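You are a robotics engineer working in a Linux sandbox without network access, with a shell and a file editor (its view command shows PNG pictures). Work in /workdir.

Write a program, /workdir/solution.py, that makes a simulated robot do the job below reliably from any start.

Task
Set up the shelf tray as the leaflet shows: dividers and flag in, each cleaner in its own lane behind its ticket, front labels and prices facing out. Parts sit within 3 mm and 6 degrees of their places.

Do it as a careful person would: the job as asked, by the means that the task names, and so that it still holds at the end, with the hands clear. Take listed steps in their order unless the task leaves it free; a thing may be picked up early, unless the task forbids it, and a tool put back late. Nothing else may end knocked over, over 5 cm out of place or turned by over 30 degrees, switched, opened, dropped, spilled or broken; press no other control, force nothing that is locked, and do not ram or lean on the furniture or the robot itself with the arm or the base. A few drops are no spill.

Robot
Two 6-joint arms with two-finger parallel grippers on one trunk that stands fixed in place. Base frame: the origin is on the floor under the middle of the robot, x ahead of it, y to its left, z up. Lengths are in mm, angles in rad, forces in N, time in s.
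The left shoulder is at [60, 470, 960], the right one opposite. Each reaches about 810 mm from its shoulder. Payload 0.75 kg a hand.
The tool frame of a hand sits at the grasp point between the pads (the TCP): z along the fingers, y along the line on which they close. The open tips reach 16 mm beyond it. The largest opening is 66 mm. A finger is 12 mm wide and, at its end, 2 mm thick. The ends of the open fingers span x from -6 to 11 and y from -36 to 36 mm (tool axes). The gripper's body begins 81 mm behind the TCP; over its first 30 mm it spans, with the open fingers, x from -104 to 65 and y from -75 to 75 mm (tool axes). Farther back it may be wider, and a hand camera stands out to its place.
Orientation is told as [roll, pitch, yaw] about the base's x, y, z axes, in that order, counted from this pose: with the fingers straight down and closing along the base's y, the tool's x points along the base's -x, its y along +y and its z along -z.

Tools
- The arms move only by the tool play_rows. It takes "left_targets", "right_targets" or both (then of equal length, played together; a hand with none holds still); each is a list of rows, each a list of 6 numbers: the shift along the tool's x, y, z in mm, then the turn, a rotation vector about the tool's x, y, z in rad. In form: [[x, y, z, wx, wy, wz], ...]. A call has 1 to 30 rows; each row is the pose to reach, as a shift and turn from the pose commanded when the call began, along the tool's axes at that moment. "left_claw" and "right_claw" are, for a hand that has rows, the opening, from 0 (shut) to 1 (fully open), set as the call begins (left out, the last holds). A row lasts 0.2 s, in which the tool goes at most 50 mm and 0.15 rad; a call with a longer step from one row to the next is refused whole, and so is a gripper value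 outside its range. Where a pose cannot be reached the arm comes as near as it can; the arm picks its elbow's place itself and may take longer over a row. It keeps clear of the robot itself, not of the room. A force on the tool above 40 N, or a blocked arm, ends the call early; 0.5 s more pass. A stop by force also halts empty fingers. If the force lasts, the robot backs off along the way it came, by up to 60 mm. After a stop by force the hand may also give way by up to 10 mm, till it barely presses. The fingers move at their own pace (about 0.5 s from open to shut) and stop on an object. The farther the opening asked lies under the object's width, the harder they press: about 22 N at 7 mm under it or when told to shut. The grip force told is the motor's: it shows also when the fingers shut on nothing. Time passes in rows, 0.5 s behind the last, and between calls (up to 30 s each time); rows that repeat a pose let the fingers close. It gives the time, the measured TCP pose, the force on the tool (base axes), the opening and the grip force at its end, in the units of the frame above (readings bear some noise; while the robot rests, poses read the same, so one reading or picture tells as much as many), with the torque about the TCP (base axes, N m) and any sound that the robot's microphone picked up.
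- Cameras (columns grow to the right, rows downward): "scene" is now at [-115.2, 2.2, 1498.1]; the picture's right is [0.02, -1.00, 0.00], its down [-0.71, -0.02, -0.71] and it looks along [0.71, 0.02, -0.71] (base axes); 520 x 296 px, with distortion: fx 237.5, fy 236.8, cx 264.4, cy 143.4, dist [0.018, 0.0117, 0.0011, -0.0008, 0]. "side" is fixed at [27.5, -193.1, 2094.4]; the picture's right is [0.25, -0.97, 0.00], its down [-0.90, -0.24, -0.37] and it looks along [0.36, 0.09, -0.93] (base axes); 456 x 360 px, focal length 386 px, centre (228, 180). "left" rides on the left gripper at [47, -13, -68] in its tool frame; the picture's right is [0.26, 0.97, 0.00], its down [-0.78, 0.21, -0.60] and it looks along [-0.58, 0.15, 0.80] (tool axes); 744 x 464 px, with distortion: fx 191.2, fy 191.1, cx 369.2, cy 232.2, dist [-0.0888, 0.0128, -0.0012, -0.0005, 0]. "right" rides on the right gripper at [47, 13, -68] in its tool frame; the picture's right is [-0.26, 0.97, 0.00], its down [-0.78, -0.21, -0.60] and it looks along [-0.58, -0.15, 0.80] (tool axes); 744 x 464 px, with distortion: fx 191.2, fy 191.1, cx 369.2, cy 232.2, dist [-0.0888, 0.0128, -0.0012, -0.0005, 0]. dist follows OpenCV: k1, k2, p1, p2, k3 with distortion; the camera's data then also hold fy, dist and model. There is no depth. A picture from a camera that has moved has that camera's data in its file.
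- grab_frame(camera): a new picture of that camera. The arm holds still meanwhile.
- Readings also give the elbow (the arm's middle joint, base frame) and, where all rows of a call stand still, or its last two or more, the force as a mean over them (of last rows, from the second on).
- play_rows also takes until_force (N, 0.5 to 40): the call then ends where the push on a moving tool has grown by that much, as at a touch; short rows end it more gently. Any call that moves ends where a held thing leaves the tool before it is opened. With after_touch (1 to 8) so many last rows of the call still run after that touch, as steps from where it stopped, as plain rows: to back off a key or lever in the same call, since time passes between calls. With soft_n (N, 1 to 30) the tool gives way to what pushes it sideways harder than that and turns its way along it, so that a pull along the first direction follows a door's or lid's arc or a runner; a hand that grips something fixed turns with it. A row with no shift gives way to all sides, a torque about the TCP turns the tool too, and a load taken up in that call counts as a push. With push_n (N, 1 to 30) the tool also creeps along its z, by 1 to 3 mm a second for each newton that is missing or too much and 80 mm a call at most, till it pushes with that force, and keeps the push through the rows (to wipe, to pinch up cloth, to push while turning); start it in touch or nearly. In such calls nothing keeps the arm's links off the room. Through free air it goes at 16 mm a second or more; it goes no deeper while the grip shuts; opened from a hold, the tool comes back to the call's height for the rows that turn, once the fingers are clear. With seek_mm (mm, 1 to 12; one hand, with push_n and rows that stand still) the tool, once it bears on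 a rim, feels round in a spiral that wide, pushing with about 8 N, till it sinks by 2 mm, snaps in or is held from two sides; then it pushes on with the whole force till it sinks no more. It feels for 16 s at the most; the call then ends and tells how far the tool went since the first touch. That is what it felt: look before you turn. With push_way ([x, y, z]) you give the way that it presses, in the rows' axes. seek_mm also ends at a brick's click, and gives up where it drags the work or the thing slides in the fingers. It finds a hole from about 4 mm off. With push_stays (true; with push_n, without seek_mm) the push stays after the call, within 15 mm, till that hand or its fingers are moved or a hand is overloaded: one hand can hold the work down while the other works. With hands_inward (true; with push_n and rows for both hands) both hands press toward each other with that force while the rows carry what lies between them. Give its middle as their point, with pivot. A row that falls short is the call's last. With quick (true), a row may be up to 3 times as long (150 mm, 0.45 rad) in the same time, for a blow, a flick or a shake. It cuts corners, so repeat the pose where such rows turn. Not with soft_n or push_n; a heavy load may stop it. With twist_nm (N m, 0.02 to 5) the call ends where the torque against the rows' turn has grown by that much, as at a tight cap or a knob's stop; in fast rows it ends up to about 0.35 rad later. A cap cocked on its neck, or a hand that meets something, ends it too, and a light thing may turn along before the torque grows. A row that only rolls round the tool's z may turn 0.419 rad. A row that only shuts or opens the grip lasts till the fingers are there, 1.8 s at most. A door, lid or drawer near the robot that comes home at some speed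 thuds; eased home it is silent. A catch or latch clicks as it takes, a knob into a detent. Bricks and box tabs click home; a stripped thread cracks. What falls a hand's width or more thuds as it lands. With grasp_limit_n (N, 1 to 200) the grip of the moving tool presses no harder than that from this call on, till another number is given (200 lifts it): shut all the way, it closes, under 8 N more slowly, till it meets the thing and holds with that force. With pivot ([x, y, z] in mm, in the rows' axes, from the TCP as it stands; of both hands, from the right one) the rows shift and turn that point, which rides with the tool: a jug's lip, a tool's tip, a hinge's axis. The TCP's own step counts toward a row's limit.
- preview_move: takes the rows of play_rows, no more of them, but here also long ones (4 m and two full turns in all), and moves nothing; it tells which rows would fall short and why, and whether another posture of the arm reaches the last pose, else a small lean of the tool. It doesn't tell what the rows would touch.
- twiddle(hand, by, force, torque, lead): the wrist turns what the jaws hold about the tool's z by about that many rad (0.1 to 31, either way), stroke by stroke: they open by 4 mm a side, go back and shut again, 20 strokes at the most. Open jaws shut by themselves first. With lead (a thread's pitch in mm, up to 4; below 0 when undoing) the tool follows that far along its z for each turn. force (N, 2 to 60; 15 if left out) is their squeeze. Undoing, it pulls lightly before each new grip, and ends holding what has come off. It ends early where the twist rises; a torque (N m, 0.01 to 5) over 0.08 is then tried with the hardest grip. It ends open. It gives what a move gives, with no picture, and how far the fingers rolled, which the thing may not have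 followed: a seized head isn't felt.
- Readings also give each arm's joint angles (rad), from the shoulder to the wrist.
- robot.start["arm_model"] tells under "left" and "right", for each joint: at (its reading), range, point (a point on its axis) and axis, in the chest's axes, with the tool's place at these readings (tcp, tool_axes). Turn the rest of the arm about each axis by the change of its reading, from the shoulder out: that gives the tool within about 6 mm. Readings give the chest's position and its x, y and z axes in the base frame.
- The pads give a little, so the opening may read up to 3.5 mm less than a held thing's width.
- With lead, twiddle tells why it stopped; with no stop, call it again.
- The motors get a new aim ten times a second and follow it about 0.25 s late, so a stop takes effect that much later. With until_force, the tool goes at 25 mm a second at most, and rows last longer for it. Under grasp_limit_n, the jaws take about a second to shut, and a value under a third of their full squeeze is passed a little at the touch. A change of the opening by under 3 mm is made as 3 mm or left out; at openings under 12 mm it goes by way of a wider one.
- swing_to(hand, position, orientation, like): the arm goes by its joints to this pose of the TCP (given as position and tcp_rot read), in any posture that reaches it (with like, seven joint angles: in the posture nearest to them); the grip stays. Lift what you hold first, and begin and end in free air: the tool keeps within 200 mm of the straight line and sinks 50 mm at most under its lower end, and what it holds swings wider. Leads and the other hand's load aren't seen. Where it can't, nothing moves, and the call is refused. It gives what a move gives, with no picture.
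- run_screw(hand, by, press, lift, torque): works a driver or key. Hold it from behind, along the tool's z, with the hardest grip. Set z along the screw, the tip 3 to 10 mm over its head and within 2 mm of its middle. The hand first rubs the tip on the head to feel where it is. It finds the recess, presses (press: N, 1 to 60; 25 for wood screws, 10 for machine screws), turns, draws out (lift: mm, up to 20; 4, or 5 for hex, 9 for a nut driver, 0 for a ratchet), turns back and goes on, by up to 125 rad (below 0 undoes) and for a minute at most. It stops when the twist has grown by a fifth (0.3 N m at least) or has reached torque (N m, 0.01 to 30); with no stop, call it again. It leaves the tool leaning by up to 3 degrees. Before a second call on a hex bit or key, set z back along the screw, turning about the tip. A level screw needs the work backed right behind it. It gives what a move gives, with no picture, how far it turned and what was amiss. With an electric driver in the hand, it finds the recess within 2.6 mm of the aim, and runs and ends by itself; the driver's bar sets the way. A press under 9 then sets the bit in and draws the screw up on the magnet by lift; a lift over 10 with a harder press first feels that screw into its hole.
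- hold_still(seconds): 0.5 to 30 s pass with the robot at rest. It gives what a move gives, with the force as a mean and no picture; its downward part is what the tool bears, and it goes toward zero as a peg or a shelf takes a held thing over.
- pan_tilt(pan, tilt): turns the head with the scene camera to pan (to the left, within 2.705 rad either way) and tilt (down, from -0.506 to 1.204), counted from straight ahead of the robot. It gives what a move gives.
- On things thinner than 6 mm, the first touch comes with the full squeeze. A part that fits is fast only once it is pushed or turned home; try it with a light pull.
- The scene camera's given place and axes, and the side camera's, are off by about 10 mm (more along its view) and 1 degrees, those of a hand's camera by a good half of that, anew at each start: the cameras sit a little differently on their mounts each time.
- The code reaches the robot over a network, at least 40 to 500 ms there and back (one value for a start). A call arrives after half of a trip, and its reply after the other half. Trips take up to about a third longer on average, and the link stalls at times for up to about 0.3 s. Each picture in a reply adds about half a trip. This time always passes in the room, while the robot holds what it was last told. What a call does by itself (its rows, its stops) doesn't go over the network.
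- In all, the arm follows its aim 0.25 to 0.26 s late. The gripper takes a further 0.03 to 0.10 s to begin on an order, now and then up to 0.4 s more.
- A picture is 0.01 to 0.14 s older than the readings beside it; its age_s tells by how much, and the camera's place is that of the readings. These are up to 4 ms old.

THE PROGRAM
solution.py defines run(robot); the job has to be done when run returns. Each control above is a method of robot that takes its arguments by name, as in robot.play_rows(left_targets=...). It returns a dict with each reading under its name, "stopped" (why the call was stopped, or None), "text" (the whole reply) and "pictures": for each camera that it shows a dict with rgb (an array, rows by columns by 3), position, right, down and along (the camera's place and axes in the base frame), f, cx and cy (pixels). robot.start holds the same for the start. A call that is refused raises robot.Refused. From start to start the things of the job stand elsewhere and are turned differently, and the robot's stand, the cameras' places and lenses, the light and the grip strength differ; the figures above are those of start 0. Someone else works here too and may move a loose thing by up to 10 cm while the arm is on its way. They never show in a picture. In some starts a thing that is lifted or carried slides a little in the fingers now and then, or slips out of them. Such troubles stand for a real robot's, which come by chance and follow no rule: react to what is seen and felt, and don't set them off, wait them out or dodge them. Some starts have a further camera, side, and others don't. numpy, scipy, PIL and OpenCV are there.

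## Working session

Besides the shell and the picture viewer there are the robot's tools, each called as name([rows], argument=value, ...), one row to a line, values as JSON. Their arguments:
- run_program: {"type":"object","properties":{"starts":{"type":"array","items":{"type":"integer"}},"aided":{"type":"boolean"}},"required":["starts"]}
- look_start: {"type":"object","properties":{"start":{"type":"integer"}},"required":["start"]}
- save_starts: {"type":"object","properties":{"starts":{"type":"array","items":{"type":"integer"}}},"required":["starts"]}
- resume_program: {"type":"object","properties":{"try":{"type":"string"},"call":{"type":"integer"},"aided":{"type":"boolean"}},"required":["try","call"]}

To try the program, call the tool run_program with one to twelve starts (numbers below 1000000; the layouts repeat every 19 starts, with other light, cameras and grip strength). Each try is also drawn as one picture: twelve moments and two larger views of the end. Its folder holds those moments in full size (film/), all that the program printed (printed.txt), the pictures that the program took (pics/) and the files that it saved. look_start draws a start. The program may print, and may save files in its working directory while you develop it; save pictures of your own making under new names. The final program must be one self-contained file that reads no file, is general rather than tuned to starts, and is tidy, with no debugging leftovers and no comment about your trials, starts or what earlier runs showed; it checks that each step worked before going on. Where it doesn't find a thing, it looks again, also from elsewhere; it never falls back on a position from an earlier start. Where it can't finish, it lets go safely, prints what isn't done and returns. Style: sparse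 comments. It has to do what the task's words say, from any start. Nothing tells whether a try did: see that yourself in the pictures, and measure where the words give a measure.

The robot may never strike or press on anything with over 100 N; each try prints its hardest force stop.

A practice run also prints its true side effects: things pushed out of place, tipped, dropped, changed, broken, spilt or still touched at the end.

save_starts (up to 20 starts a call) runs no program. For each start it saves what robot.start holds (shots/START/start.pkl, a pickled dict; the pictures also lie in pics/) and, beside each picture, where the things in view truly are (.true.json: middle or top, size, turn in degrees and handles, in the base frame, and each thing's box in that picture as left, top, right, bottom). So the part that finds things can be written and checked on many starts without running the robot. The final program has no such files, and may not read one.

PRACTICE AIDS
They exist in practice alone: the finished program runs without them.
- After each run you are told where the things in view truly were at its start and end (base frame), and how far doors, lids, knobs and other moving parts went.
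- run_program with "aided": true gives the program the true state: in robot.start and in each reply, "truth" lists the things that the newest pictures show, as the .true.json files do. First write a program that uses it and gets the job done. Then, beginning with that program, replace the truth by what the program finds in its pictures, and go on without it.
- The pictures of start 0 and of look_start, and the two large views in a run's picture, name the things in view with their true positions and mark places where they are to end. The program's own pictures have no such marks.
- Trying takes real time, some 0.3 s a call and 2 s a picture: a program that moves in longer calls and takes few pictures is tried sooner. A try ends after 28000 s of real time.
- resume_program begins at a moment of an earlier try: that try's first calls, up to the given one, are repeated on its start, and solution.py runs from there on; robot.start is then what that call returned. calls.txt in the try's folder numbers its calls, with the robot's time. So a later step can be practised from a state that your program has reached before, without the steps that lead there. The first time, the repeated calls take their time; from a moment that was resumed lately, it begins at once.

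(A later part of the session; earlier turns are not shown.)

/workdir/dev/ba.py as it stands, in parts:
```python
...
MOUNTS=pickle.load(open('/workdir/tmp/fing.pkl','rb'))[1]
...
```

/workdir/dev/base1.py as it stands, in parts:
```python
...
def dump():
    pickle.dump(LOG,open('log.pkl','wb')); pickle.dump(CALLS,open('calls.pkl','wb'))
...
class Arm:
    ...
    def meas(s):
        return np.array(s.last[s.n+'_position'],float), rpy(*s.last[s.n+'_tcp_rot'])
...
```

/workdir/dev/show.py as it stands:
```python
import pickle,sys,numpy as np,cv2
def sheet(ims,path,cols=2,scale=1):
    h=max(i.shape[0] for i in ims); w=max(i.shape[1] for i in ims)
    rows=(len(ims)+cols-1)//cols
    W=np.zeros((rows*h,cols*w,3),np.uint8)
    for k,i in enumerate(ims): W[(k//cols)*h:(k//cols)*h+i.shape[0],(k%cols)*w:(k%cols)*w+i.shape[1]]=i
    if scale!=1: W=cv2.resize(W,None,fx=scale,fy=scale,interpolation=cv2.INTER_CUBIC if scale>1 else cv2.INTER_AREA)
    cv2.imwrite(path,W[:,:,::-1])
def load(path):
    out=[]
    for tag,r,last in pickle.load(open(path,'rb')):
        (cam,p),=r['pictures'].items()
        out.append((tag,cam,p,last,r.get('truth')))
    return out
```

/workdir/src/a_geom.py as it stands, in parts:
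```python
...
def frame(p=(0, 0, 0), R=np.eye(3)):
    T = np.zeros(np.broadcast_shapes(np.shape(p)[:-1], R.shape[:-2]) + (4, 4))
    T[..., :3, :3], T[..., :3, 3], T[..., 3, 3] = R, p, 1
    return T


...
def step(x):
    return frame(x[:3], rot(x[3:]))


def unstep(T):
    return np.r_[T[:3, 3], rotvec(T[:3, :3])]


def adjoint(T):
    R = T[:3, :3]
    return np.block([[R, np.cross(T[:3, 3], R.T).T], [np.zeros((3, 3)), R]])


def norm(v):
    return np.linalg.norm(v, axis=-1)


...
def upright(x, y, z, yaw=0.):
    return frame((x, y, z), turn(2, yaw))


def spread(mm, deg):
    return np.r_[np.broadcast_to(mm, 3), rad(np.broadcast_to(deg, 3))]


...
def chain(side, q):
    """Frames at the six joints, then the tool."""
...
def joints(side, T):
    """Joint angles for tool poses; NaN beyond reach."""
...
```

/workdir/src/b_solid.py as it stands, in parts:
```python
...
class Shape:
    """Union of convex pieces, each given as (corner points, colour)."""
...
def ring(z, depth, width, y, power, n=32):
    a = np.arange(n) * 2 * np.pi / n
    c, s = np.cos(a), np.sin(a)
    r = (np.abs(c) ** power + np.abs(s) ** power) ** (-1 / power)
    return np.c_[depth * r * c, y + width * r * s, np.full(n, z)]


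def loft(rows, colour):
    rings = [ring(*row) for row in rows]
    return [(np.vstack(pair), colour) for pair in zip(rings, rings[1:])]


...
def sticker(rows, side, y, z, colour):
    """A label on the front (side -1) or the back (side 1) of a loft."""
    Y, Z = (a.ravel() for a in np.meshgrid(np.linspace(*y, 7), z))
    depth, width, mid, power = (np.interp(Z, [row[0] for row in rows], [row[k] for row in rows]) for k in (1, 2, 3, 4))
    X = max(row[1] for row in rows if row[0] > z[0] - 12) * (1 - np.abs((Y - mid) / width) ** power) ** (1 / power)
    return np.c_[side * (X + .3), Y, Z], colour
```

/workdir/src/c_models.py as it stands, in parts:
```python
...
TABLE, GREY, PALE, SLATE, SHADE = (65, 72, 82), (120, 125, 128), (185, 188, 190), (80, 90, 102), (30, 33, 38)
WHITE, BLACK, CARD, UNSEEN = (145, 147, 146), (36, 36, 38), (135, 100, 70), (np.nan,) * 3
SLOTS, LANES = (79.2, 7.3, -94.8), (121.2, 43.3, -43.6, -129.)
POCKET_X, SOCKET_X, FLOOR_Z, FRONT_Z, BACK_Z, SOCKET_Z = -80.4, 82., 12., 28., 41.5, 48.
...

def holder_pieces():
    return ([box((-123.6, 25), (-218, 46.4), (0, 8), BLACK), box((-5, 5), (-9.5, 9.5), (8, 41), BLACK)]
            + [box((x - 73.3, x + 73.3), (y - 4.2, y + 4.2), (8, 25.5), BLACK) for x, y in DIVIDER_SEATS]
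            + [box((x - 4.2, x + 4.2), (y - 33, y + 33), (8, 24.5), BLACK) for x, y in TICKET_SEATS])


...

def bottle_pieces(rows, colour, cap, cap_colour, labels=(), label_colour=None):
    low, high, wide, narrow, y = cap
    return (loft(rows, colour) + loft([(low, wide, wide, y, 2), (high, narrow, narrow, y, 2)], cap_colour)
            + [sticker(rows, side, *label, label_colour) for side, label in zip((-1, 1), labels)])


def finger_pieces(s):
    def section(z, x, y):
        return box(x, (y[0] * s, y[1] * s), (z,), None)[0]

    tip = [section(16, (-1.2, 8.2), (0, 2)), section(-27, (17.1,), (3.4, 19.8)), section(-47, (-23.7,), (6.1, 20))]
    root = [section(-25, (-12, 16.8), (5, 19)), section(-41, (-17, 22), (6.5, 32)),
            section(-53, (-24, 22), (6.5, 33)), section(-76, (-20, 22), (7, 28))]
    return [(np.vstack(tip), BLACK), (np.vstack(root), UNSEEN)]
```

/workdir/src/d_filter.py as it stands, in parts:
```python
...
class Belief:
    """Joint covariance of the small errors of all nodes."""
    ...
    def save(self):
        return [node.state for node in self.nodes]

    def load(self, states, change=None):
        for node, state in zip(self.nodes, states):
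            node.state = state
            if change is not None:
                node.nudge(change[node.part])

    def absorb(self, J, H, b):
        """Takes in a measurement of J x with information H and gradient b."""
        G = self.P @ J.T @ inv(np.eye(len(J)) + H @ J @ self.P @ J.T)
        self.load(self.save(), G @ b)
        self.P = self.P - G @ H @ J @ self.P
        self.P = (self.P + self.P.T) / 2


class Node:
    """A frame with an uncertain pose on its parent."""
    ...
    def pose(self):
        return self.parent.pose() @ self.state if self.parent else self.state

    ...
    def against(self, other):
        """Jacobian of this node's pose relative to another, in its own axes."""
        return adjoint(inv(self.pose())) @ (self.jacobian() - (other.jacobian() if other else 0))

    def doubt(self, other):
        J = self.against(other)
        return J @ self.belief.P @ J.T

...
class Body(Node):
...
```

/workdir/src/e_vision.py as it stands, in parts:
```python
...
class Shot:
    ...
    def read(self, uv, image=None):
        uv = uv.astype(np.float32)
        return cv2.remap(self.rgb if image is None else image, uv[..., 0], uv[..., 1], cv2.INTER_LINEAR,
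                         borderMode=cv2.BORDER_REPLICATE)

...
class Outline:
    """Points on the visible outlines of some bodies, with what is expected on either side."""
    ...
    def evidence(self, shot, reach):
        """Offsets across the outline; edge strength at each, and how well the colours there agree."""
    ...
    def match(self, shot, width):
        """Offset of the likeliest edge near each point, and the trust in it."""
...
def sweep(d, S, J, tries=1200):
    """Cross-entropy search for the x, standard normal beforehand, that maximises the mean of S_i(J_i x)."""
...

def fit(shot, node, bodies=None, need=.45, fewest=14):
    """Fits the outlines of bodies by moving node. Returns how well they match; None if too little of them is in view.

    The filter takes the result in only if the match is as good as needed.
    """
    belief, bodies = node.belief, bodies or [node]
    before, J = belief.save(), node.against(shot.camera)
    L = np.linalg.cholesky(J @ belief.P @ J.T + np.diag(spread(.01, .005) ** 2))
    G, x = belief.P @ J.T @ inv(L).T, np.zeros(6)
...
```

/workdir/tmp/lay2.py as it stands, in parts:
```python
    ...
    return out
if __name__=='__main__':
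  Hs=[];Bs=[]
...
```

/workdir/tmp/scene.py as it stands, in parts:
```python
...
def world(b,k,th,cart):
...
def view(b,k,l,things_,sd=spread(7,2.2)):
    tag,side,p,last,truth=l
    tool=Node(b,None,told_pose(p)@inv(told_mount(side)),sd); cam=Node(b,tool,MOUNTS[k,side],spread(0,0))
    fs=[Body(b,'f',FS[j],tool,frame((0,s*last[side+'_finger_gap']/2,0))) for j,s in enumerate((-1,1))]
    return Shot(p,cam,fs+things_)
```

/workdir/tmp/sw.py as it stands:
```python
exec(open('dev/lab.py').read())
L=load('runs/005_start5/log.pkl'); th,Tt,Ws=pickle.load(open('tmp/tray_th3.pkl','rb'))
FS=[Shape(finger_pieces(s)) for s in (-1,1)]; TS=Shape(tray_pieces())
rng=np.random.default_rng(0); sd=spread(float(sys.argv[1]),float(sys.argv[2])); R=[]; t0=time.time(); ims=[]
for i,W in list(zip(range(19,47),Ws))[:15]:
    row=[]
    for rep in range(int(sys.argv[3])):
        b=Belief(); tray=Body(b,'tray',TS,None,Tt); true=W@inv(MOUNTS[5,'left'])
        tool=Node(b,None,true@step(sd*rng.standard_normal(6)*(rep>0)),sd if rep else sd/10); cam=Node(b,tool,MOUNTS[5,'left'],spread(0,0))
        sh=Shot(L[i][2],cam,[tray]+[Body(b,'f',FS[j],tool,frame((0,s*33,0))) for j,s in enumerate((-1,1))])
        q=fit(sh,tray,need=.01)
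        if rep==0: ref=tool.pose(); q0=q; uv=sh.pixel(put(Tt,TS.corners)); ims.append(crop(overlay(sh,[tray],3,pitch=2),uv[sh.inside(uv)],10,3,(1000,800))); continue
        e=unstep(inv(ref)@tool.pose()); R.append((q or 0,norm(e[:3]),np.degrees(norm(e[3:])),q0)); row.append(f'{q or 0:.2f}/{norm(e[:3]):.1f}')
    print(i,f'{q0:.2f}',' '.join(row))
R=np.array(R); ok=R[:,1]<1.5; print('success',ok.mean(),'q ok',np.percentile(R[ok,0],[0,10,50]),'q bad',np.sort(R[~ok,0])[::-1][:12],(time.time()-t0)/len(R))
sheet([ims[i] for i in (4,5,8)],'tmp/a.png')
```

View /workdir/tmp/a.png

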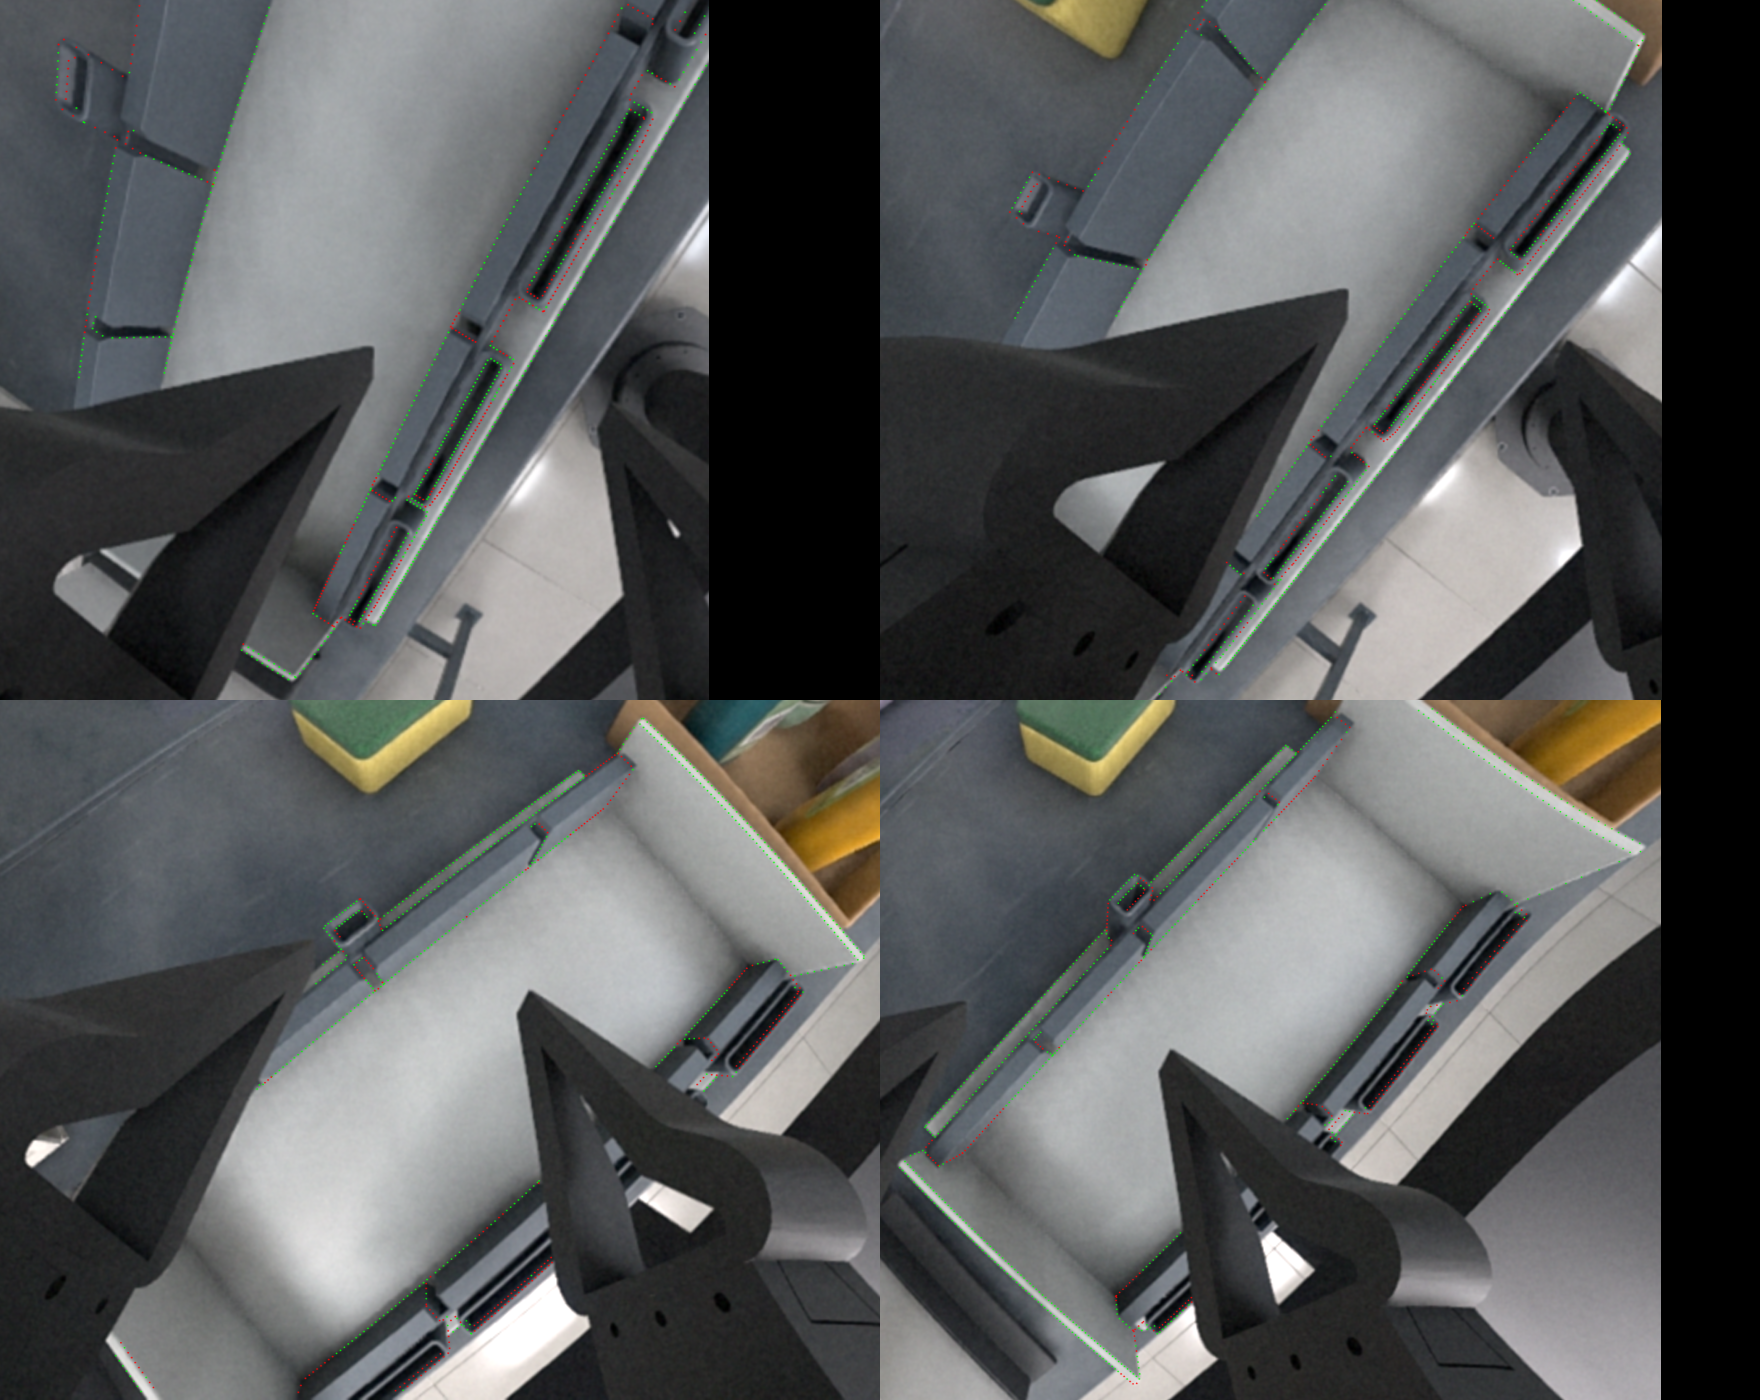

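```bash
cd /workdir && python3 - <<'EOF'
s=open('src/c_models.py').read()
i,j=s.index('SLOTS, LANES'),s.index('def holder_pieces')
s=s[:i]+'''SLOTS, LANES = (79.2, 7.2, -95.), (121.3, 43.2, -43.7, -129.)
POCKET_X, SOCKET_X, FLOOR_Z, FRONT_Z, BACK_Z, SOCKET_Z = -80.6, 82., 12., 28., 40., 47.7
DIVIDER_SEATS, TICKET_SEATS = [(-50, y) for y in (-118, -158, -198)], [(x, y) for x in (-60, -105) for y in (10, -61)]


def tray_pieces():
    pieces = [box((-90.6, 90.6), (-167.1, 167.1), (3.5, FLOOR_Z), GREY),
              box((-74, -61.8), (-161.6, 161.6), (FLOOR_Z, FRONT_Z + .3), SLATE),
              box((62.6, 74.2), (-161.6, 161.6), (FLOOR_Z, BACK_Z), SLATE),
              box((SOCKET_X - 5.8, SOCKET_X + 5.8), (-9.4, 9.4), (FLOOR_Z, SOCKET_Z), SLATE),
              box((SOCKET_X - 3, SOCKET_X + 2.2), (-6.6, 6.6), (40, SOCKET_Z + .1), SHADE)]
    for s in (-1, 1):
        pieces += [box((-74.3, 74.3), (161.6 * s, 165.4 * s), (FLOOR_Z, 56.8), GREY),
                   box((-74.3, 74.3), (161.6 * s, 165.4 * s), (56.8, 57), PALE)]
    for y in LANES:
        pieces += [box((-85.5, -74), (y - 32.9, y + 32.9), (FLOOR_Z, FRONT_Z - .4), SLATE),
                   box((POCKET_X - 2.7, POCKET_X + 2.5), (y - 30.5, y + 30.5), (20, FRONT_Z - .3), SHADE)]
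    for y in SLOTS:
        pieces += [box((-71.5, -61.7), (y - 2.7, y + 2.7), (FLOOR_Z, FRONT_Z + .4), SHADE),
                   box((62.5, 70.5), (y - 2.7, y + 2.7), (FLOOR_Z, BACK_Z + .1), SHADE)]
    return pieces


'''+s[j:]
i,j=s.index('def bottle_pieces'),s.index('def finger_pieces')
s=s[:i]+'''def bottle_pieces(kind):
    rows, (low, high, wide, narrow, y) = kind['rows'], kind['cap']
    body, cap, label = kind['colours']
    pieces = loft(rows, body) + loft([(low, wide, wide, y, 2), (high, narrow, narrow, y, 2)], cap)
    return pieces + [sticker(rows, side, *place, label) for side, place in zip((-1, 1), kind['labels'])] + kind['more']


# rows: height, half depth, half width, y of the middle, squareness; cap: from, to, radii, y; places: back, front
CLEANERS = {
    'toilet cleaner': dict(
        rows=[(0, 15.7, 29.4, 0, 3.3), (5, 17.8, 32, 0, 3.3), (40, 18.1, 33.7, 0, 3.3), (85, 17.1, 34, .9, 3.3),
              (96.3, 16.2, 28.7, 6.1, 3.3), (115, 14.8, 18.8, 17.4, 2.2), (128.3, 12.2, 12.1, 17.3, 2)],
        cap=(128.3, 139.6, 12.2, 11.7, 16.7), labels=[((-15, 28.5), (10.2, 93.4)), ((-14.4, 27.5), (11.8, 91.1))],
        colours=[(20, 68, 74), (160, 140, 105), (85, 125, 95)], places=(21, -34),
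        more=[(np.vstack([ring(139.6, 7, 7, 16.7, 2, 8), ring(157, 5, 7, 4, 2, 8)]), UNSEEN)]),
    'bathroom cleaner': dict(
        rows=[(0, 12.7, 23.2, 0, 3.3), (5, 16.5, 27.2, 0, 3.3), (20, 16.4, 26.6, 0, 3.3), (68.5, 16, 24.4, 0, 3.3),
              (120, 16.2, 26.3, 0, 3.3), (140, 16.2, 27.7, 0, 3.3), (149.2, 14.5, 19.9, 0, 2.4), (154, 11.9, 11.9, 0, 2)],
        cap=(154, 178.6, 13.1, 11.9, 0), labels=[((-19.1, 19.1), (29.6, 119.8)), ((-18.4, 18.4), (31.3, 117.8))],
        colours=[(185, 125, 18), (78, 50, 42), (145, 162, 80)], places=(20.5, -34.5), more=[]),
    'floor cleaner': dict(
        rows=[(0, 15.2, 32.2, 0, 4.2), (6, 20.1, 37.2, 0, 4.2), (20, 21.3, 42.8, 0, 4.2), (139, 21.1, 43, -.2, 4.2),
              (153.4, 19.8, 36.2, 2.6, 3.5), (161.8, 17.4, 24.7, 4.2, 2.2), (166.3, 12, 12.5, 3.7, 2)],
        cap=(166.3, 186.2, 11.7, 10.8, 3.7), labels=[((-11.7, 36), (23.7, 124.5)), ((-11.7, 35.2), (25.1, 122.2))],
        colours=[(155, 146, 188), (70, 105, 38), (165, 162, 135)], places=(24, -33), more=[]),
    'bleach': dict(
        rows=[(z, r, r, 0, 2) for z, r in ((0, 20), (3, 23.7), (9, 26.1), (69, 26.1), (75, 24.9), (83, 21), (99, 25.9),
                                           (115, 25.1), (126.3, 20.3), (137.2, 11))],
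        cap=(137.2, 151.7, 10.8, 10.5, 0), labels=[], colours=[(125, 168, 145), (38, 38, 42), None], places=(30.5, -30),
        more=loft([(z, 26.3, 26.3, 0, 2) for z in (18.1, 64.5)], (160, 157, 145)))}
TICKETS = {'teal': (20, 85, 90), 'yellow': (215, 160, 25), 'purple': (135, 100, 195), 'green': (110, 185, 130)}


'''+s[j:]
open('src/c_models.py','w').write(s)
s=open('tmp/sw.py').read()
s='''exec(open('dev/lab.py').read())
REF=pickle.load(open('tmp/tray_ref.pkl','rb')); LG={r:load(f'runs/{r}/log.pkl') for r in set(k[0] for k in REF)}
FS=[Shape(finger_pieces(s)) for s in (-1,1)]; TS=Shape(tray_pieces())
rng=np.random.default_rng(0); sd=spread(float(sys.argv[1]),float(sys.argv[2])); R=[]; t0=time.time(); ims=[]
for (run,i),W in list(REF.items())[:22]+list(REF.items())[-2:]:
    row=[]; l=LG[run][i]; M=MOUNTS[int(run.split('start')[1]),l[1]]; W=frame((0,0,4.96))@W
    for rep in range(int(sys.argv[3])):
        b=Belief(); tray=Body(b,'tray',TS,None,np.eye(4)); true=W@inv(M)
        tool=Node(b,None,true@step(sd*rng.standard_normal(6)*(rep>0)),sd if rep else spread(.5,.15)); cam=Node(b,tool,M,spread(0,0))
        sh=Shot(l[2],cam,[tray]+[Body(b,'f',FS[j],tool,frame((0,s*33,0))) for j,s in enumerate((-1,1))])
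        q=fit(sh,tray,need=.01); C=frame((0,0,30))
        if rep==0: ref=inv(tool.pose())@C; q0=q; continue
        e=unstep(inv(ref)@inv(tool.pose())@C); R.append((q or 0,norm(e[:3])+100*norm(e[3:]),q0)); row.append(f'{q or 0:.2f}/{R[-1][1]:.1f}')
    print(i,f'{q0:.2f}',' '.join(row))
R=np.array(R); ok=R[:,1]<2; print('success',ok.mean(),'q ok',np.percentile(R[ok,0],[0,10,50]),'q bad',np.sort(R[~ok,0])[::-1][:12],(time.time()-t0)/len(R))
'''
open('tmp/sw.py','w').write(s)
EOF
export OMP_NUM_THREADS=1; python3 tmp/sw.py 6 2 9
```

```text
19 0.57 0.59/0.2 0.58/0.4 0.58/0.1 0.58/0.3 0.58/0.2 0.54/4.8 0.58/0.2 0.59/0.2
20 0.62 0.62/0.1 0.58/2.9 0.62/0.1 0.62/0.1 0.62/0.4 0.62/0.1 0.62/0.1 0.62/0.1
21 0.63 0.62/0.3 0.63/0.1 0.63/0.1 0.62/0.3 0.62/0.3 0.63/0.1 0.63/0.1 0.63/0.1
22 0.83 0.83/0.2 0.83/0.2 0.83/0.1 0.83/0.1 0.82/0.2 0.83/0.2 0.84/0.2 0.83/0.2
23 0.49 0.49/0.3 0.56/2.3 0.40/20.8 0.49/0.1 0.31/16.0 0.52/1.6 0.34/16.3 0.50/0.1
24 0.70 0.70/0.2 0.50/12.6 0.69/0.1 0.69/0.2 0.70/0.2 0.68/0.1 0.69/0.1 0.70/2.3
25 0.58 0.54/7.8 0.54/7.9 0.54/5.5 0.55/9.8 0.55/1.8 0.53/5.5 0.55/13.2 0.56/0.9
26 0.76 0.76/0.1 0.76/0.1 0.76/0.1 0.67/5.1 0.76/0.4 0.76/0.5 0.75/0.4 0.75/1.1
27 0.72 0.74/0.2 0.72/0.4 0.73/0.1 0.73/0.2 0.72/0.2 0.51/9.3 0.57/9.2 0.73/0.5
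28 0.69 0.69/0.1 0.70/0.1 0.69/0.1 0.69/0.2 0.69/0.1 0.69/0.2 0.70/0.1 0.69/0.1
29 0.71 0.68/0.4 0.68/0.5 0.68/0.6 0.68/0.4 0.68/0.6 0.70/0.3 0.67/0.6 0.68/0.5
30 0.71 0.72/0.2 0.71/0.2 0.70/0.6 0.72/0.1 0.69/0.8 0.72/0.1 0.69/0.6 0.71/0.5
31 0.68 0.68/0.5 0.53/5.7 0.68/0.2 0.69/0.2 0.68/0.1 0.68/0.2 0.68/0.3 0.69/0.2
32 0.81 0.82/0.1 0.82/0.1 0.82/0.2 0.80/0.2 0.82/0.1 0.82/0.2 0.83/0.1 0.82/0.2
33 0.73 0.73/0.2 0.73/0.2 0.73/0.3 0.73/0.3 0.72/0.2 0.73/0.3 0.73/0.1 0.73/0.2
34 0.92 0.90/0.4 0.93/0.5 0.95/0.4 0.94/0.3 0.95/0.4 0.91/0.5 0.94/0.6 0.95/0.4
3 0.80 0.80/0.2 0.80/1.1 0.81/1.2 0.81/0.5 0.78/1.7 0.80/0.9 0.79/0.7 0.80/0.5
4 0.85 0.85/2.6 0.85/1.8 0.85/0.2 0.85/2.7 0.86/2.6 0.85/1.2 0.85/3.3 0.85/1.8
5 0.85 0.84/1.0 0.85/0.2 0.84/0.2 0.85/0.3 0.85/0.0 0.85/0.2 0.85/0.3 0.85/0.5
6 0.84 0.83/0.2 0.83/0.1 0.84/0.3 0.84/0.3 0.84/0.2 0.84/0.3 0.83/0.1 0.84/0.4
7 0.84 0.83/1.0 0.82/0.5 0.83/0.5 0.83/0.6 0.83/0.2 0.84/0.7 0.83/0.4 0.84/0.6
8 0.82 0.82/1.8 0.83/0.5 0.82/0.4 0.82/1.0 0.81/0.7 0.83/1.7 0.82/1.1 0.81/0.8
0 0.58 0.57/0.2 0.58/0.5 0.58/0.2 0.58/0.4 0.59/0.5 0.57/0.4 0.56/1.2 0.56/0.4
7 0.59 0.59/0.5 0.57/2.9 0.57/2.7 0.54/1.4 0.57/2.6 0.57/2.7 0.57/2.6 0.24/34.0
success 0.8541666666666666 q ok [0.49 0.58 0.73] q bad [0.86 0.85 0.85 0.85 0.7  0.67 0.58 0.57 0.57 0.57 0.57 0.57] 0.10977861533562343
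```

```bash
cd /workdir && python3 - <<'EOF'
s=open('src/e_vision.py').read()
i=s.index('def fit(')
s=s[:i]+'''def settle(shot, node, bodies, before, G, L, fewest):
    """One descent from the present belief: (match, step, information, gradient, middle of the outline, blur)."""
    x, scale, blurs = np.zeros(6), 1., []
    for stage in ('sweep', 'sweep', 1.5, 1., .7):
        node.belief.load(before, G @ x)
        if stage == 'sweep' and blurs and blurs[0] < 3:
            continue
        outline = Outline(shot, bodies, 3, 260 if stage == 'sweep' else 600)
        if len(outline.P) < fewest:
            return None
        A = outline.rows(node.pose()) @ L
        if stage == 'sweep':
            blurs.append(np.percentile(norm(A), 90) * scale)
            if blurs[-1] > 1.2:
                d, strength, gate = outline.evidence(shot, min(70, int(3 * blurs[-1]) + 4))
                x = x + scale * sweep(d, np.tanh(strength / 8) * gate, A * scale)
            scale = min(.35, 4 / blurs[-1] * scale)
            continue
        r, trust = outline.match(shot, stage)
        e = np.zeros(6)
        for _ in range(3):
            w = trust / (1 + ((r - A @ e) / (.6 * stage)) ** 2) ** 2 / (.5 + (.35 * norm(outline.gain)) ** 2)
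            H = (A.T * w) @ A
            e = np.linalg.solve(H + np.eye(6), A.T @ (w * r) - x)
        x, r = x + e, r - A @ e
    expected = np.clip(norm(outline.contrast) - .4, .15, 1)
    met = np.minimum(1, 1.6 * trust) * (np.abs(r) < 1 + .2 * norm(outline.gain))
    return ((expected * met).sum() / (expected.sum() + 2), x, H, H @ x + A.T @ (w * r),
            put(inv(node.pose()), outline.P.mean(0)), blurs[0])


def fit(shot, node, bodies=None, need=.5, fewest=14):
    """Fits the outlines of bodies by moving node. Returns how well they match; None if too little of them is in view.

    The filter takes the result in only if the match is as good as needed.
    """
    belief, found = node.belief, []
    before, J = belief.save(), node.against(shot.camera)
    L = np.linalg.cholesky(J @ belief.P @ J.T + np.diag(spread(.01, .005) ** 2))
    for _ in range(4):
        new = settle(shot, node, bodies or [node], before, belief.P @ J.T @ inv(L).T, L, fewest)
        if new is None:
            break
        again = any(norm(new[1] - old[1]) < .5 and old is best for old in found)
        found.append(new)
        best = max(found, key=lambda f: f[0] - .003 * f[1] @ f[1])
        if again or new[5] < 3 or best[0] > .8:
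            break
    belief.load(before)
    if not found:
        return None
    quality, x, H, pull, middle, _ = best
    if quality < need or x @ x > 45:
        return min(quality, need - .01)
    floor = inv(L) @ adjoint(frame(middle)) * spread(.25, .12)
    soften = inv(np.eye(6) + H @ floor @ floor.T)
    belief.absorb(inv(L) @ J, soften @ H, soften @ pull)
    return quality
'''
open('src/e_vision.py','w').write(s)
EOF
export OMP_NUM_THREADS=1; python3 tmp/sw.py 6 2 9 | tail -1
cat > tmp/meas.py <<'EOF'
exec(open('tmp/scene.py').read())
th_s=pickle.load(open('tmp/th_scene.pkl','rb')); cart=upright(46,-36,0,rad(5)); OUT=[]
for run,k,ix in [('005_start5',5,range(19,47)),('007_start5',5,range(1,15)),('007_start7',7,range(1,15)),('007_start12',12,range(1,15)),('006_start15',15,range(0,17)),('004_start0',0,range(0,60))]:
    L=load(f'runs/{run}/log.pkl')
    for i in ix:
        if i>=len(L) or L[i][1] not in ('left','right'): continue
        b=Belief(); tray,holder,parts,carton,bots=world(b,k,th_s,cart); tray.shape=Shape(tray_pieces())
        if k==15:
            ims=[l[2]['rgb'] for l in L if l[1]=='left' and l[3]['left_finger_gap']>65]
        sh=view(b,k,L[i],[tray,holder,carton]+parts+bots); tool=sh.camera.parent; T0=tool.pose(); P0=b.P.copy(); s0=b.save(); res={}
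        for name,n,bs in (('holder',holder,parts),('carton',carton,[carton]+bots),('tray',tray,[tray])):
            b.load(s0); b.P=P0.copy(); q=fit(sh,n,bs,need=.58,fewest=60)
            if q and q>=.58: res[name]=(inv(n.pose())@tool.pose(),tool.doubt(n),q)
        OUT.append((run,i,L[i][1],T0,res,{n:x for n,x in zip(('tray','holder','carton'),(s0[0],s0[1],s0[10]))}))
        print(run,i,L[i][1],{n:round(v[2],2) for n,v in res.items()})
pickle.dump(OUT,open('tmp/meas.pkl','wb'))
EOF
time python3 tmp/meas.py | awk '{printf "%s | ", $0; if (NR%3==0) print ""}' | cut -c1-230 | tail -42
```

```text
success 0.84375 q ok [0.55 0.64 0.75] q bad [0.88 0.88 0.87 0.86 0.75 0.75 0.71 0.62 0.62 0.61 0.61 0.61] 0.1700084780653318
005_start5 19 left {'tray': np.float64(0.62)} | 005_start5 20 left {'tray': np.float64(0.65)} | 005_start5 21 left {'tray': np.float64(0.65)} | 
005_start5 22 left {'tray': np.float64(0.85)} | 005_start5 23 left {} | 005_start5 24 left {'carton': np.float64(0.64), 'tray': np.float64(0.72)} | 
005_start5 25 left {'carton': np.float64(0.62), 'tray': np.float64(0.58)} | 005_start5 26 left {'carton': np.float64(0.64), 'tray': np.float64(0.77)} | 005_start5 27 left {'tray': np.float64(0.75)} | 
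005_start5 28 left {'carton': np.float64(0.66), 'tray': np.float64(0.71)} | 005_start5 29 left {'tray': np.float64(0.74)} | 005_start5 30 left {'carton': np.float64(0.67), 'tray': np.float64(0.75)} | 
005_start5 31 left {'tray': np.float64(0.71)} | 005_start5 32 left {'tray': np.float64(0.84)} | 005_start5 33 left {'carton': np.float64(0.67), 'tray': np.float64(0.75)} | 
005_start5 34 left {'holder': np.float64(0.83), 'tray': np.float64(0.93)} | 005_start5 35 left {'holder': np.float64(0.91)} | 005_start5 36 left {'holder': np.float64(0.86)} | 
005_start5 37 left {'holder': np.float64(0.87), 'tray': np.float64(0.87)} | 005_start5 38 left {'holder': np.float64(0.92), 'tray': np.float64(0.91)} | 005_start5 39 left {'holder': np.float64(0.91)} | 
005_start5 40 left {'holder': np.float64(0.89), 'tray': np.float64(0.77)} | 005_start5 41 left {'holder': np.float64(0.91), 'tray': np.float64(0.88)} | 005_start5 42 left {'holder': np.float64(0.8), 'carton': np.float64(0.61), 'tr
005_start5 43 left {'holder': np.float64(0.61)} | 005_start5 44 left {} | 005_start5 45 left {} | 
005_start5 46 left {} | 007_start5 1 left {'holder': np.float64(0.75), 'tray': np.float64(0.86)} | 007_start5 2 right {'carton': np.float64(0.76)} | 
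007_start5 3 left {'holder': np.float64(0.84), 'carton': np.float64(0.72), 'tray': np.float64(0.84)} | 007_start5 4 left {'holder': np.float64(0.9), 'carton': np.float64(0.79), 'tray': np.float64(0.85)} | 007_start5 5 left {'holde
007_start5 6 left {'carton': np.float64(0.71), 'tray': np.float64(0.86)} | 007_start5 7 right {'carton': np.float64(0.76), 'tray': np.float64(0.85)} | 007_start5 8 right {'carton': np.float64(0.78), 'tray': np.float64(0.84)} | 
007_start5 9 right {'carton': np.float64(0.81), 'tray': np.float64(0.88)} | 007_start5 10 right {'carton': np.float64(0.75), 'tray': np.float64(0.84)} | 007_start5 11 right {'carton': np.float64(0.74), 'tray': np.float64(0.85)} | 
007_start5 12 right {'carton': np.float64(0.79), 'tray': np.float64(0.86)} | 007_start5 13 right {'carton': np.float64(0.79), 'tray': np.float64(0.8)} | 007_start5 14 right {'carton': np.float64(0.75), 'tray': np.float64(0.83)} | 
007_start7 1 left {'holder': np.float64(0.8)} | 007_start7 2 right {'carton': np.float64(0.72)} | 007_start7 3 left {'holder': np.float64(0.84), 'tray': np.float64(0.89)} | 
007_start7 4 left {'holder': np.float64(0.89), 'carton': np.float64(0.68), 'tray': np.float64(0.85)} | 007_start7 5 left {'holder': np.float64(0.77), 'carton': np.float64(0.74), 'tray': np.float64(0.87)} | 007_start7 6 left {'cart
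007_start7 7 right {'carton': np.float64(0.74), 'tray': np.float64(0.81)} | 007_start7 8 right {'carton': np.float64(0.72), 'tray': np.float64(0.79)} | 007_start7 9 right {'carton': np.float64(0.77), 'tray': np.float64(0.74)} | 
007_start7 10 right {'carton': np.float64(0.7), 'tray': np.float64(0.9)} | 007_start7 11 right {'carton': np.float64(0.68), 'tray': np.float64(0.79)} | 007_start7 12 right {'carton': np.float64(0.75), 'tray': np.float64(0.81)} | 
007_start7 13 right {'carton': np.float64(0.66), 'tray': np.float64(0.72)} | 007_start7 14 right {'carton': np.float64(0.72), 'tray': np.float64(0.74)} | 007_start12 1 left {'holder': np.float64(0.72), 'tray': np.float64(0.84)} | 
007_start12 2 right {'carton': np.float64(0.74)} | 007_start12 3 left {'holder': np.float64(0.74), 'carton': np.float64(0.65), 'tray': np.float64(0.81)} | 007_start12 4 left {'holder': np.float64(0.85), 'tray': np.float64(0.76)} |
007_start12 5 left {'holder': np.float64(0.86), 'carton': np.float64(0.63), 'tray': np.float64(0.8)} | 007_start12 6 left {'carton': np.float64(0.61), 'tray': np.float64(0.83)} | 007_start12 7 right {'carton': np.float64(0.73), 't
007_start12 8 right {'carton': np.float64(0.78), 'tray': np.float64(0.89)} | 007_start12 9 right {'carton': np.float64(0.79), 'tray': np.float64(0.81)} | 007_start12 10 right {'carton': np.float64(0.78), 'tray': np.float64(0.86)} 
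007_start12 11 right {'carton': np.float64(0.79), 'tray': np.float64(0.89)} | 007_start12 12 right {'carton': np.float64(0.8), 'tray': np.float64(0.8)} | 007_start12 13 right {'carton': np.float64(0.76), 'tray': np.float64(0.81)} 
007_start12 14 right {'carton': np.float64(0.81), 'tray': np.float64(0.8)} | 006_start15 0 left {'tray': np.float64(0.6)} | 006_start15 1 left {'tray': np.float64(0.75)} | 
006_start15 2 left {'tray': np.float64(0.68)} | 006_start15 3 left {'tray': np.float64(0.72)} | 006_start15 4 left {'tray': np.float64(0.61)} | 
006_start15 5 left {'tray': np.float64(0.68)} | 006_start15 6 left {'tray': np.float64(0.67)} | 006_start15 7 left {'tray': np.float64(0.64)} | 
006_start15 8 left {'tray': np.float64(0.7)} | 006_start15 9 left {} | 006_start15 10 left {'tray': np.float64(0.72)} | 
006_start15 11 left {'tray': np.float64(0.69)} | 006_start15 12 left {'tray': np.float64(0.82)} | 006_start15 13 left {'tray': np.float64(0.69)} | 
006_start15 14 left {'tray': np.float64(0.71)} | 006_start15 15 left {'holder': np.float64(0.79), 'tray': np.float64(0.83)} | 006_start15 16 left {'holder': np.float64(0.8), 'tray': np.float64(0.82)} | 
004_start0 0 left {'holder': np.float64(0.7), 'carton': np.float64(0.79), 'tray': np.float64(0.87)} | 004_start0 1 left {'holder': np.float64(0.85), 'carton': np.float64(0.66), 'tray': np.float64(0.83)} | 004_start0 2 left {'carto
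004_start0 3 left {'tray': np.float64(0.7)} | 004_start0 6 left {'carton': np.float64(0.61), 'tray': np.float64(0.63)} | 004_start0 7 left {'holder': np.float64(0.86), 'tray': np.float64(0.88)} | 
004_start0 8 left {'holder': np.float64(0.9), 'tray': np.float64(0.75)} | 004_start0 9 left {'holder': np.float64(0.85), 'tray': np.float64(0.82)} | 004_start0 10 left {'holder': np.float64(0.91), 'tray': np.float64(0.63)} | 
004_start0 11 left {'holder': np.float64(0.95)} | 004_start0 12 left {'holder': np.float64(0.65)} | 004_start0 13 left {} | 
004_start0 16 right {'carton': np.float64(0.66), 'tray': np.float64(0.7)} | 004_start0 17 right {'carton': np.float64(0.66), 'tray': np.float64(0.67)} | 004_start0 18 right {'holder': np.float64(0.84), 'tray': np.float64(0.72)} | 
004_start0 19 right {'tray': np.float64(0.63)} | 
real	0m50.303s
user	0m49.674s
sys	0m0.195s
```

```bash
cd /workdir && cat > tmp/armfit.py <<'EOF'
exec(open('dev/lab.py').read())
from scipy.optimize import least_squares
D=pickle.load(open('tmp/meas.pkl','rb'))
MASS=[(1,(20,0,210),.8),(2,(0,0,100),.32),(3,(0,0,-50),.41),(4,(0,0,40),.115),(5,(-12,0,100),.6)]
def torques(C):
    out=np.zeros(6)
    for j in range(6):
        for k,c,m in MASS:
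            if k>=j: out[j]+=C[j][:3,AXES[j]]@np.cross(put(C[k],c)-C[j][:3,3],[0,0,-m*9.81e-3])
    return out
def run(start,terms,show=False):
    R=[d for d in D if d[0].endswith(f'start{start}') and d[4] and not (start==15 and d[1]<15)]
    qs=[joints(d[2],d[3]) for d in R]; tau=[torques(chain(d[2],q)) for d,q in zip(R,qs)]
    def model(x,d,q,t):
        p=x[9+(d[2]=='right')*24:][:24]; dq=rad(p[:6])
        if 'flex' in terms: dq=dq+rad(p[6:12])*t
        if 'lash' in terms: dq=dq+rad(p[12:18])*np.tanh(t/.03)
        T=chain(d[2],q+dq)[-1]
        return T@step(np.r_[p[18:21],rad(p[21:24])]) if 'tool' in terms else T
    def res(x,raw=False):
        out=[];rr=[]
        for d,q,t in zip(R,qs,tau):
            T=model(x,d,q,t); best=None
            for n,(M,C,ql) in d[4].items():
                k=('tray','holder','carton').index(n); A=d[5][n]@upright(*x[3*k:3*k+2],0,rad(x[3*k+2])); e=unstep(inv(T)@A@M)
                z=np.linalg.solve(np.linalg.cholesky(C+np.diag(spread(.6,.2)**2)),e); out.append(z/(1+(z@z)/30)**.25)
                if best is None or np.trace(C[:3,:3])<best[0]: best=(np.trace(C[:3,:3]),e)
            rr.append(np.r_[best[1][:3],np.degrees(best[1][3:])])
        if raw: return np.array(rr)
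        return np.r_[np.concatenate(out),x[:9]/np.r_[.4,.4,.3,.4,.4,.3,3,5,.5],x[9:]/np.tile(np.r_[[2.]*6,1,1,1,2,2,2,[1.]*6,[2.]*3,[.5]*3],2)]
    s=least_squares(res,np.zeros(57),max_nfev=15); r=res(s.x,True)
    print(start,terms,len(R),'cost %.0f'%s.cost,'mad',1.48*np.median(np.abs(r),0))
    if show:
        for o in (9,33): print('   off',s.x[o:o+6],'flex',s.x[o+6:o+12],'lash',s.x[o+12:o+18],'tool',s.x[o+18:o+24])
    return r,R,tau
if __name__=='__main__':
  for start in (5,0,7,12):
    for terms in ((),('flex',),('flex','lash'),('flex','lash','tool')): r,R,tau=run(start,terms,len(terms) in(1,3))
EOF
export OMP_NUM_THREADS=1; time python3 tmp/armfit.py
```

```text
5 () 38 cost 222 mad [0.93 0.68 0.97 0.21 0.33 0.07]
5 ('flex',) 38 cost 180 mad [0.78 0.62 0.75 0.27 0.37 0.09]
   off [ 0.4   0.82  0.4  -0.5   0.45  1.71] flex [-0.   -0.06 -0.14 -1.37 -0.55  1.34] lash [ 0.  0. -0. -0.  0.  0.] tool [-0.  0. -0.  0. -0. -0.]
   off [-0.29  1.37  0.38 -0.8   2.    0.23] flex [-0.   -0.08 -0.34 -0.34 -0.19  0.7 ] lash [0. 0. 0. 0. 0. 0.] tool [0. 0. 0. 0. 0. 0.]
5 ('flex', 'lash') 38 cost 176 mad [0.79 0.61 0.84 0.27 0.35 0.13]
5 ('flex', 'lash', 'tool') 38 cost 96 mad [0.45 0.38 0.43 0.13 0.21 0.06]
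   off [ 0.39  0.38 -0.01 -0.53  0.55  1.56] flex [ 0.   -0.03 -0.04 -0.42 -0.04 -0.01] lash [-0.    0.01 -0.   -0.06  0.07  0.04] tool [-0.19 -0.14  2.73 -0.1  -0.31  0.1 ]
   off [-0.19  1.19 -1.58 -0.59  1.85  0.02] flex [ 0.   -0.09  0.22  0.05  0.03  0.  ] lash [ 0.   -0.05 -0.4  -0.23  0.46  0.05] tool [-1.09  0.13  4.33  0.34  0.06  0.  ]
0 () 15 cost 61 mad [1.06 0.7  0.3  0.22 0.18 0.14]
0 ('flex',) 15 cost 49 mad [0.53 0.48 0.41 0.2  0.23 0.06]
   off [ 0.48  0.59  0.15 -1.33  0.28  0.6 ] flex [-0.   -0.05 -0.11 -0.66 -0.47 -0.03] lash [-0. -0.  0.  0. -0. -0.] tool [-0.  0. -0.  0. -0. -0.]
   off [-0.    0.77 -0.92 -0.33  0.19 -3.15] flex [-0.   -0.01  0.13 -0.11  1.   -0.05] lash [0. 0. 0. 0. 0. 0.] tool [0. 0. 0. 0. 0. 0.]
0 ('flex', 'lash') 15 cost 48 mad [0.55 0.48 0.44 0.2  0.23 0.03]
0 ('flex', 'lash', 'tool') 15 cost 40 mad [0.36 0.68 0.43 0.17 0.18 0.1 ]
   off [ 0.49  0.06  0.21 -1.42  0.24  0.63] flex [ 0.   -0.03 -0.07 -0.    0.38 -0.  ] lash [ 0.    0.02  0.05 -0.12 -0.34 -0.01] tool [-0.14  0.08  2.19 -0.07 -0.2   0.04]
   off [-0.19  0.18 -0.46 -0.35  0.01 -2.95] flex [-0.    0.03  0.14  0.05  0.87 -0.04] lash [ 0.    0.04 -0.12  0.08  0.   -0.34] tool [ 1.14 -1.37  1.34  0.09 -0.17 -0.18]
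7 () 14 cost 125 mad [3.44 0.83 1.17 0.35 0.21 0.11]
7 ('flex',) 14 cost 117 mad [2.83 0.98 1.28 0.35 0.4  0.11]
   off [-1.58  0.94  0.45  4.19 -0.29 -3.67] flex [ 0.   -0.02 -0.09 -1.71 -1.7  -0.22] lash [-0.  0. -0.  0. -0.  0.] tool [-0.  0. -0. -0.  0.  0.]
   off [-0.03  0.65  0.43 -1.13  1.38 -2.33] flex [-0.   -0.04 -0.23  0.24 -0.27 -0.39] lash [0. 0. 0. 0. 0. 0.] tool [0. 0. 0. 0. 0. 0.]
7 ('flex', 'lash') 14 cost 116 mad [2.82 1.01 1.27 0.31 0.41 0.12]
7 ('flex', 'lash', 'tool') 14 cost 55 mad [1.02 1.27 0.65 0.19 0.2  0.05]
   off [-1.59  0.91 -0.75  3.97 -0.22 -3.31] flex [ 0.   -0.03  0.13 -0.45  0.49 -0.02] lash [ 0.   -0.01 -0.19 -0.17 -0.05 -0.14] tool [-0.12 -0.15  3.36 -0.49 -0.06 -0.21]
   off [ 0.21  0.49 -1.05 -1.17  1.36 -2.16] flex [ 0.   -0.09  0.19  0.76  0.11 -0.03] lash [-0.    0.04 -0.26 -0.1   0.29 -0.22] tool [-2.86  0.04  3.    0.16  0.26 -0.14]
12 () 14 cost 88 mad [1.13 1.25 0.83 0.35 0.24 0.13]
12 ('flex',) 14 cost 72 mad [1.14 1.33 0.95 0.21 0.34 0.17]
   off [ 1.63  0.29  0.09 -3.31  0.56 -4.14] flex [-0.   -0.07  0.1  -2.36 -0.94 -0.39] lash [0. 0. 0. 0. 0. 0.] tool [ 0. -0. -0. -0. -0. -0.]
   off [ 0.69 -0.38  0.66 -0.85 -1.96  0.88] flex [-0.    0.03 -0.1   1.12 -0.64 -0.58] lash [0. 0. 0. 0. 0. 0.] tool [0. 0. 0. 0. 0. 0.]
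12 ('flex', 'lash') 14 cost 66 mad [1.06 1.25 0.69 0.23 0.34 0.15]
12 ('flex', 'lash', 'tool') 14 cost 50 mad [0.86 0.48 0.41 0.06 0.31 0.12]
   off [ 1.64  0.29 -0.15 -3.39  0.25 -3.93] flex [ 0.   -0.05  0.18  0.2  -0.51 -0.12] lash [ 0.   -0.11 -0.04 -0.22  0.06 -0.96] tool [ 0.5   0.31  0.27 -0.07  0.15 -0.25]
   off [ 0.6  -0.5   0.38 -0.86 -1.65  0.8 ] flex [-0.    0.03 -0.04  0.72 -0.36 -0.03] lash [ 0.    0.04  0.1   0.21 -0.41 -0.25] tool [-0.54  0.88  0.39  0.25  0.17  0.05]
real	0m30.962s
user	0m30.874s
sys	0m0.055s
```

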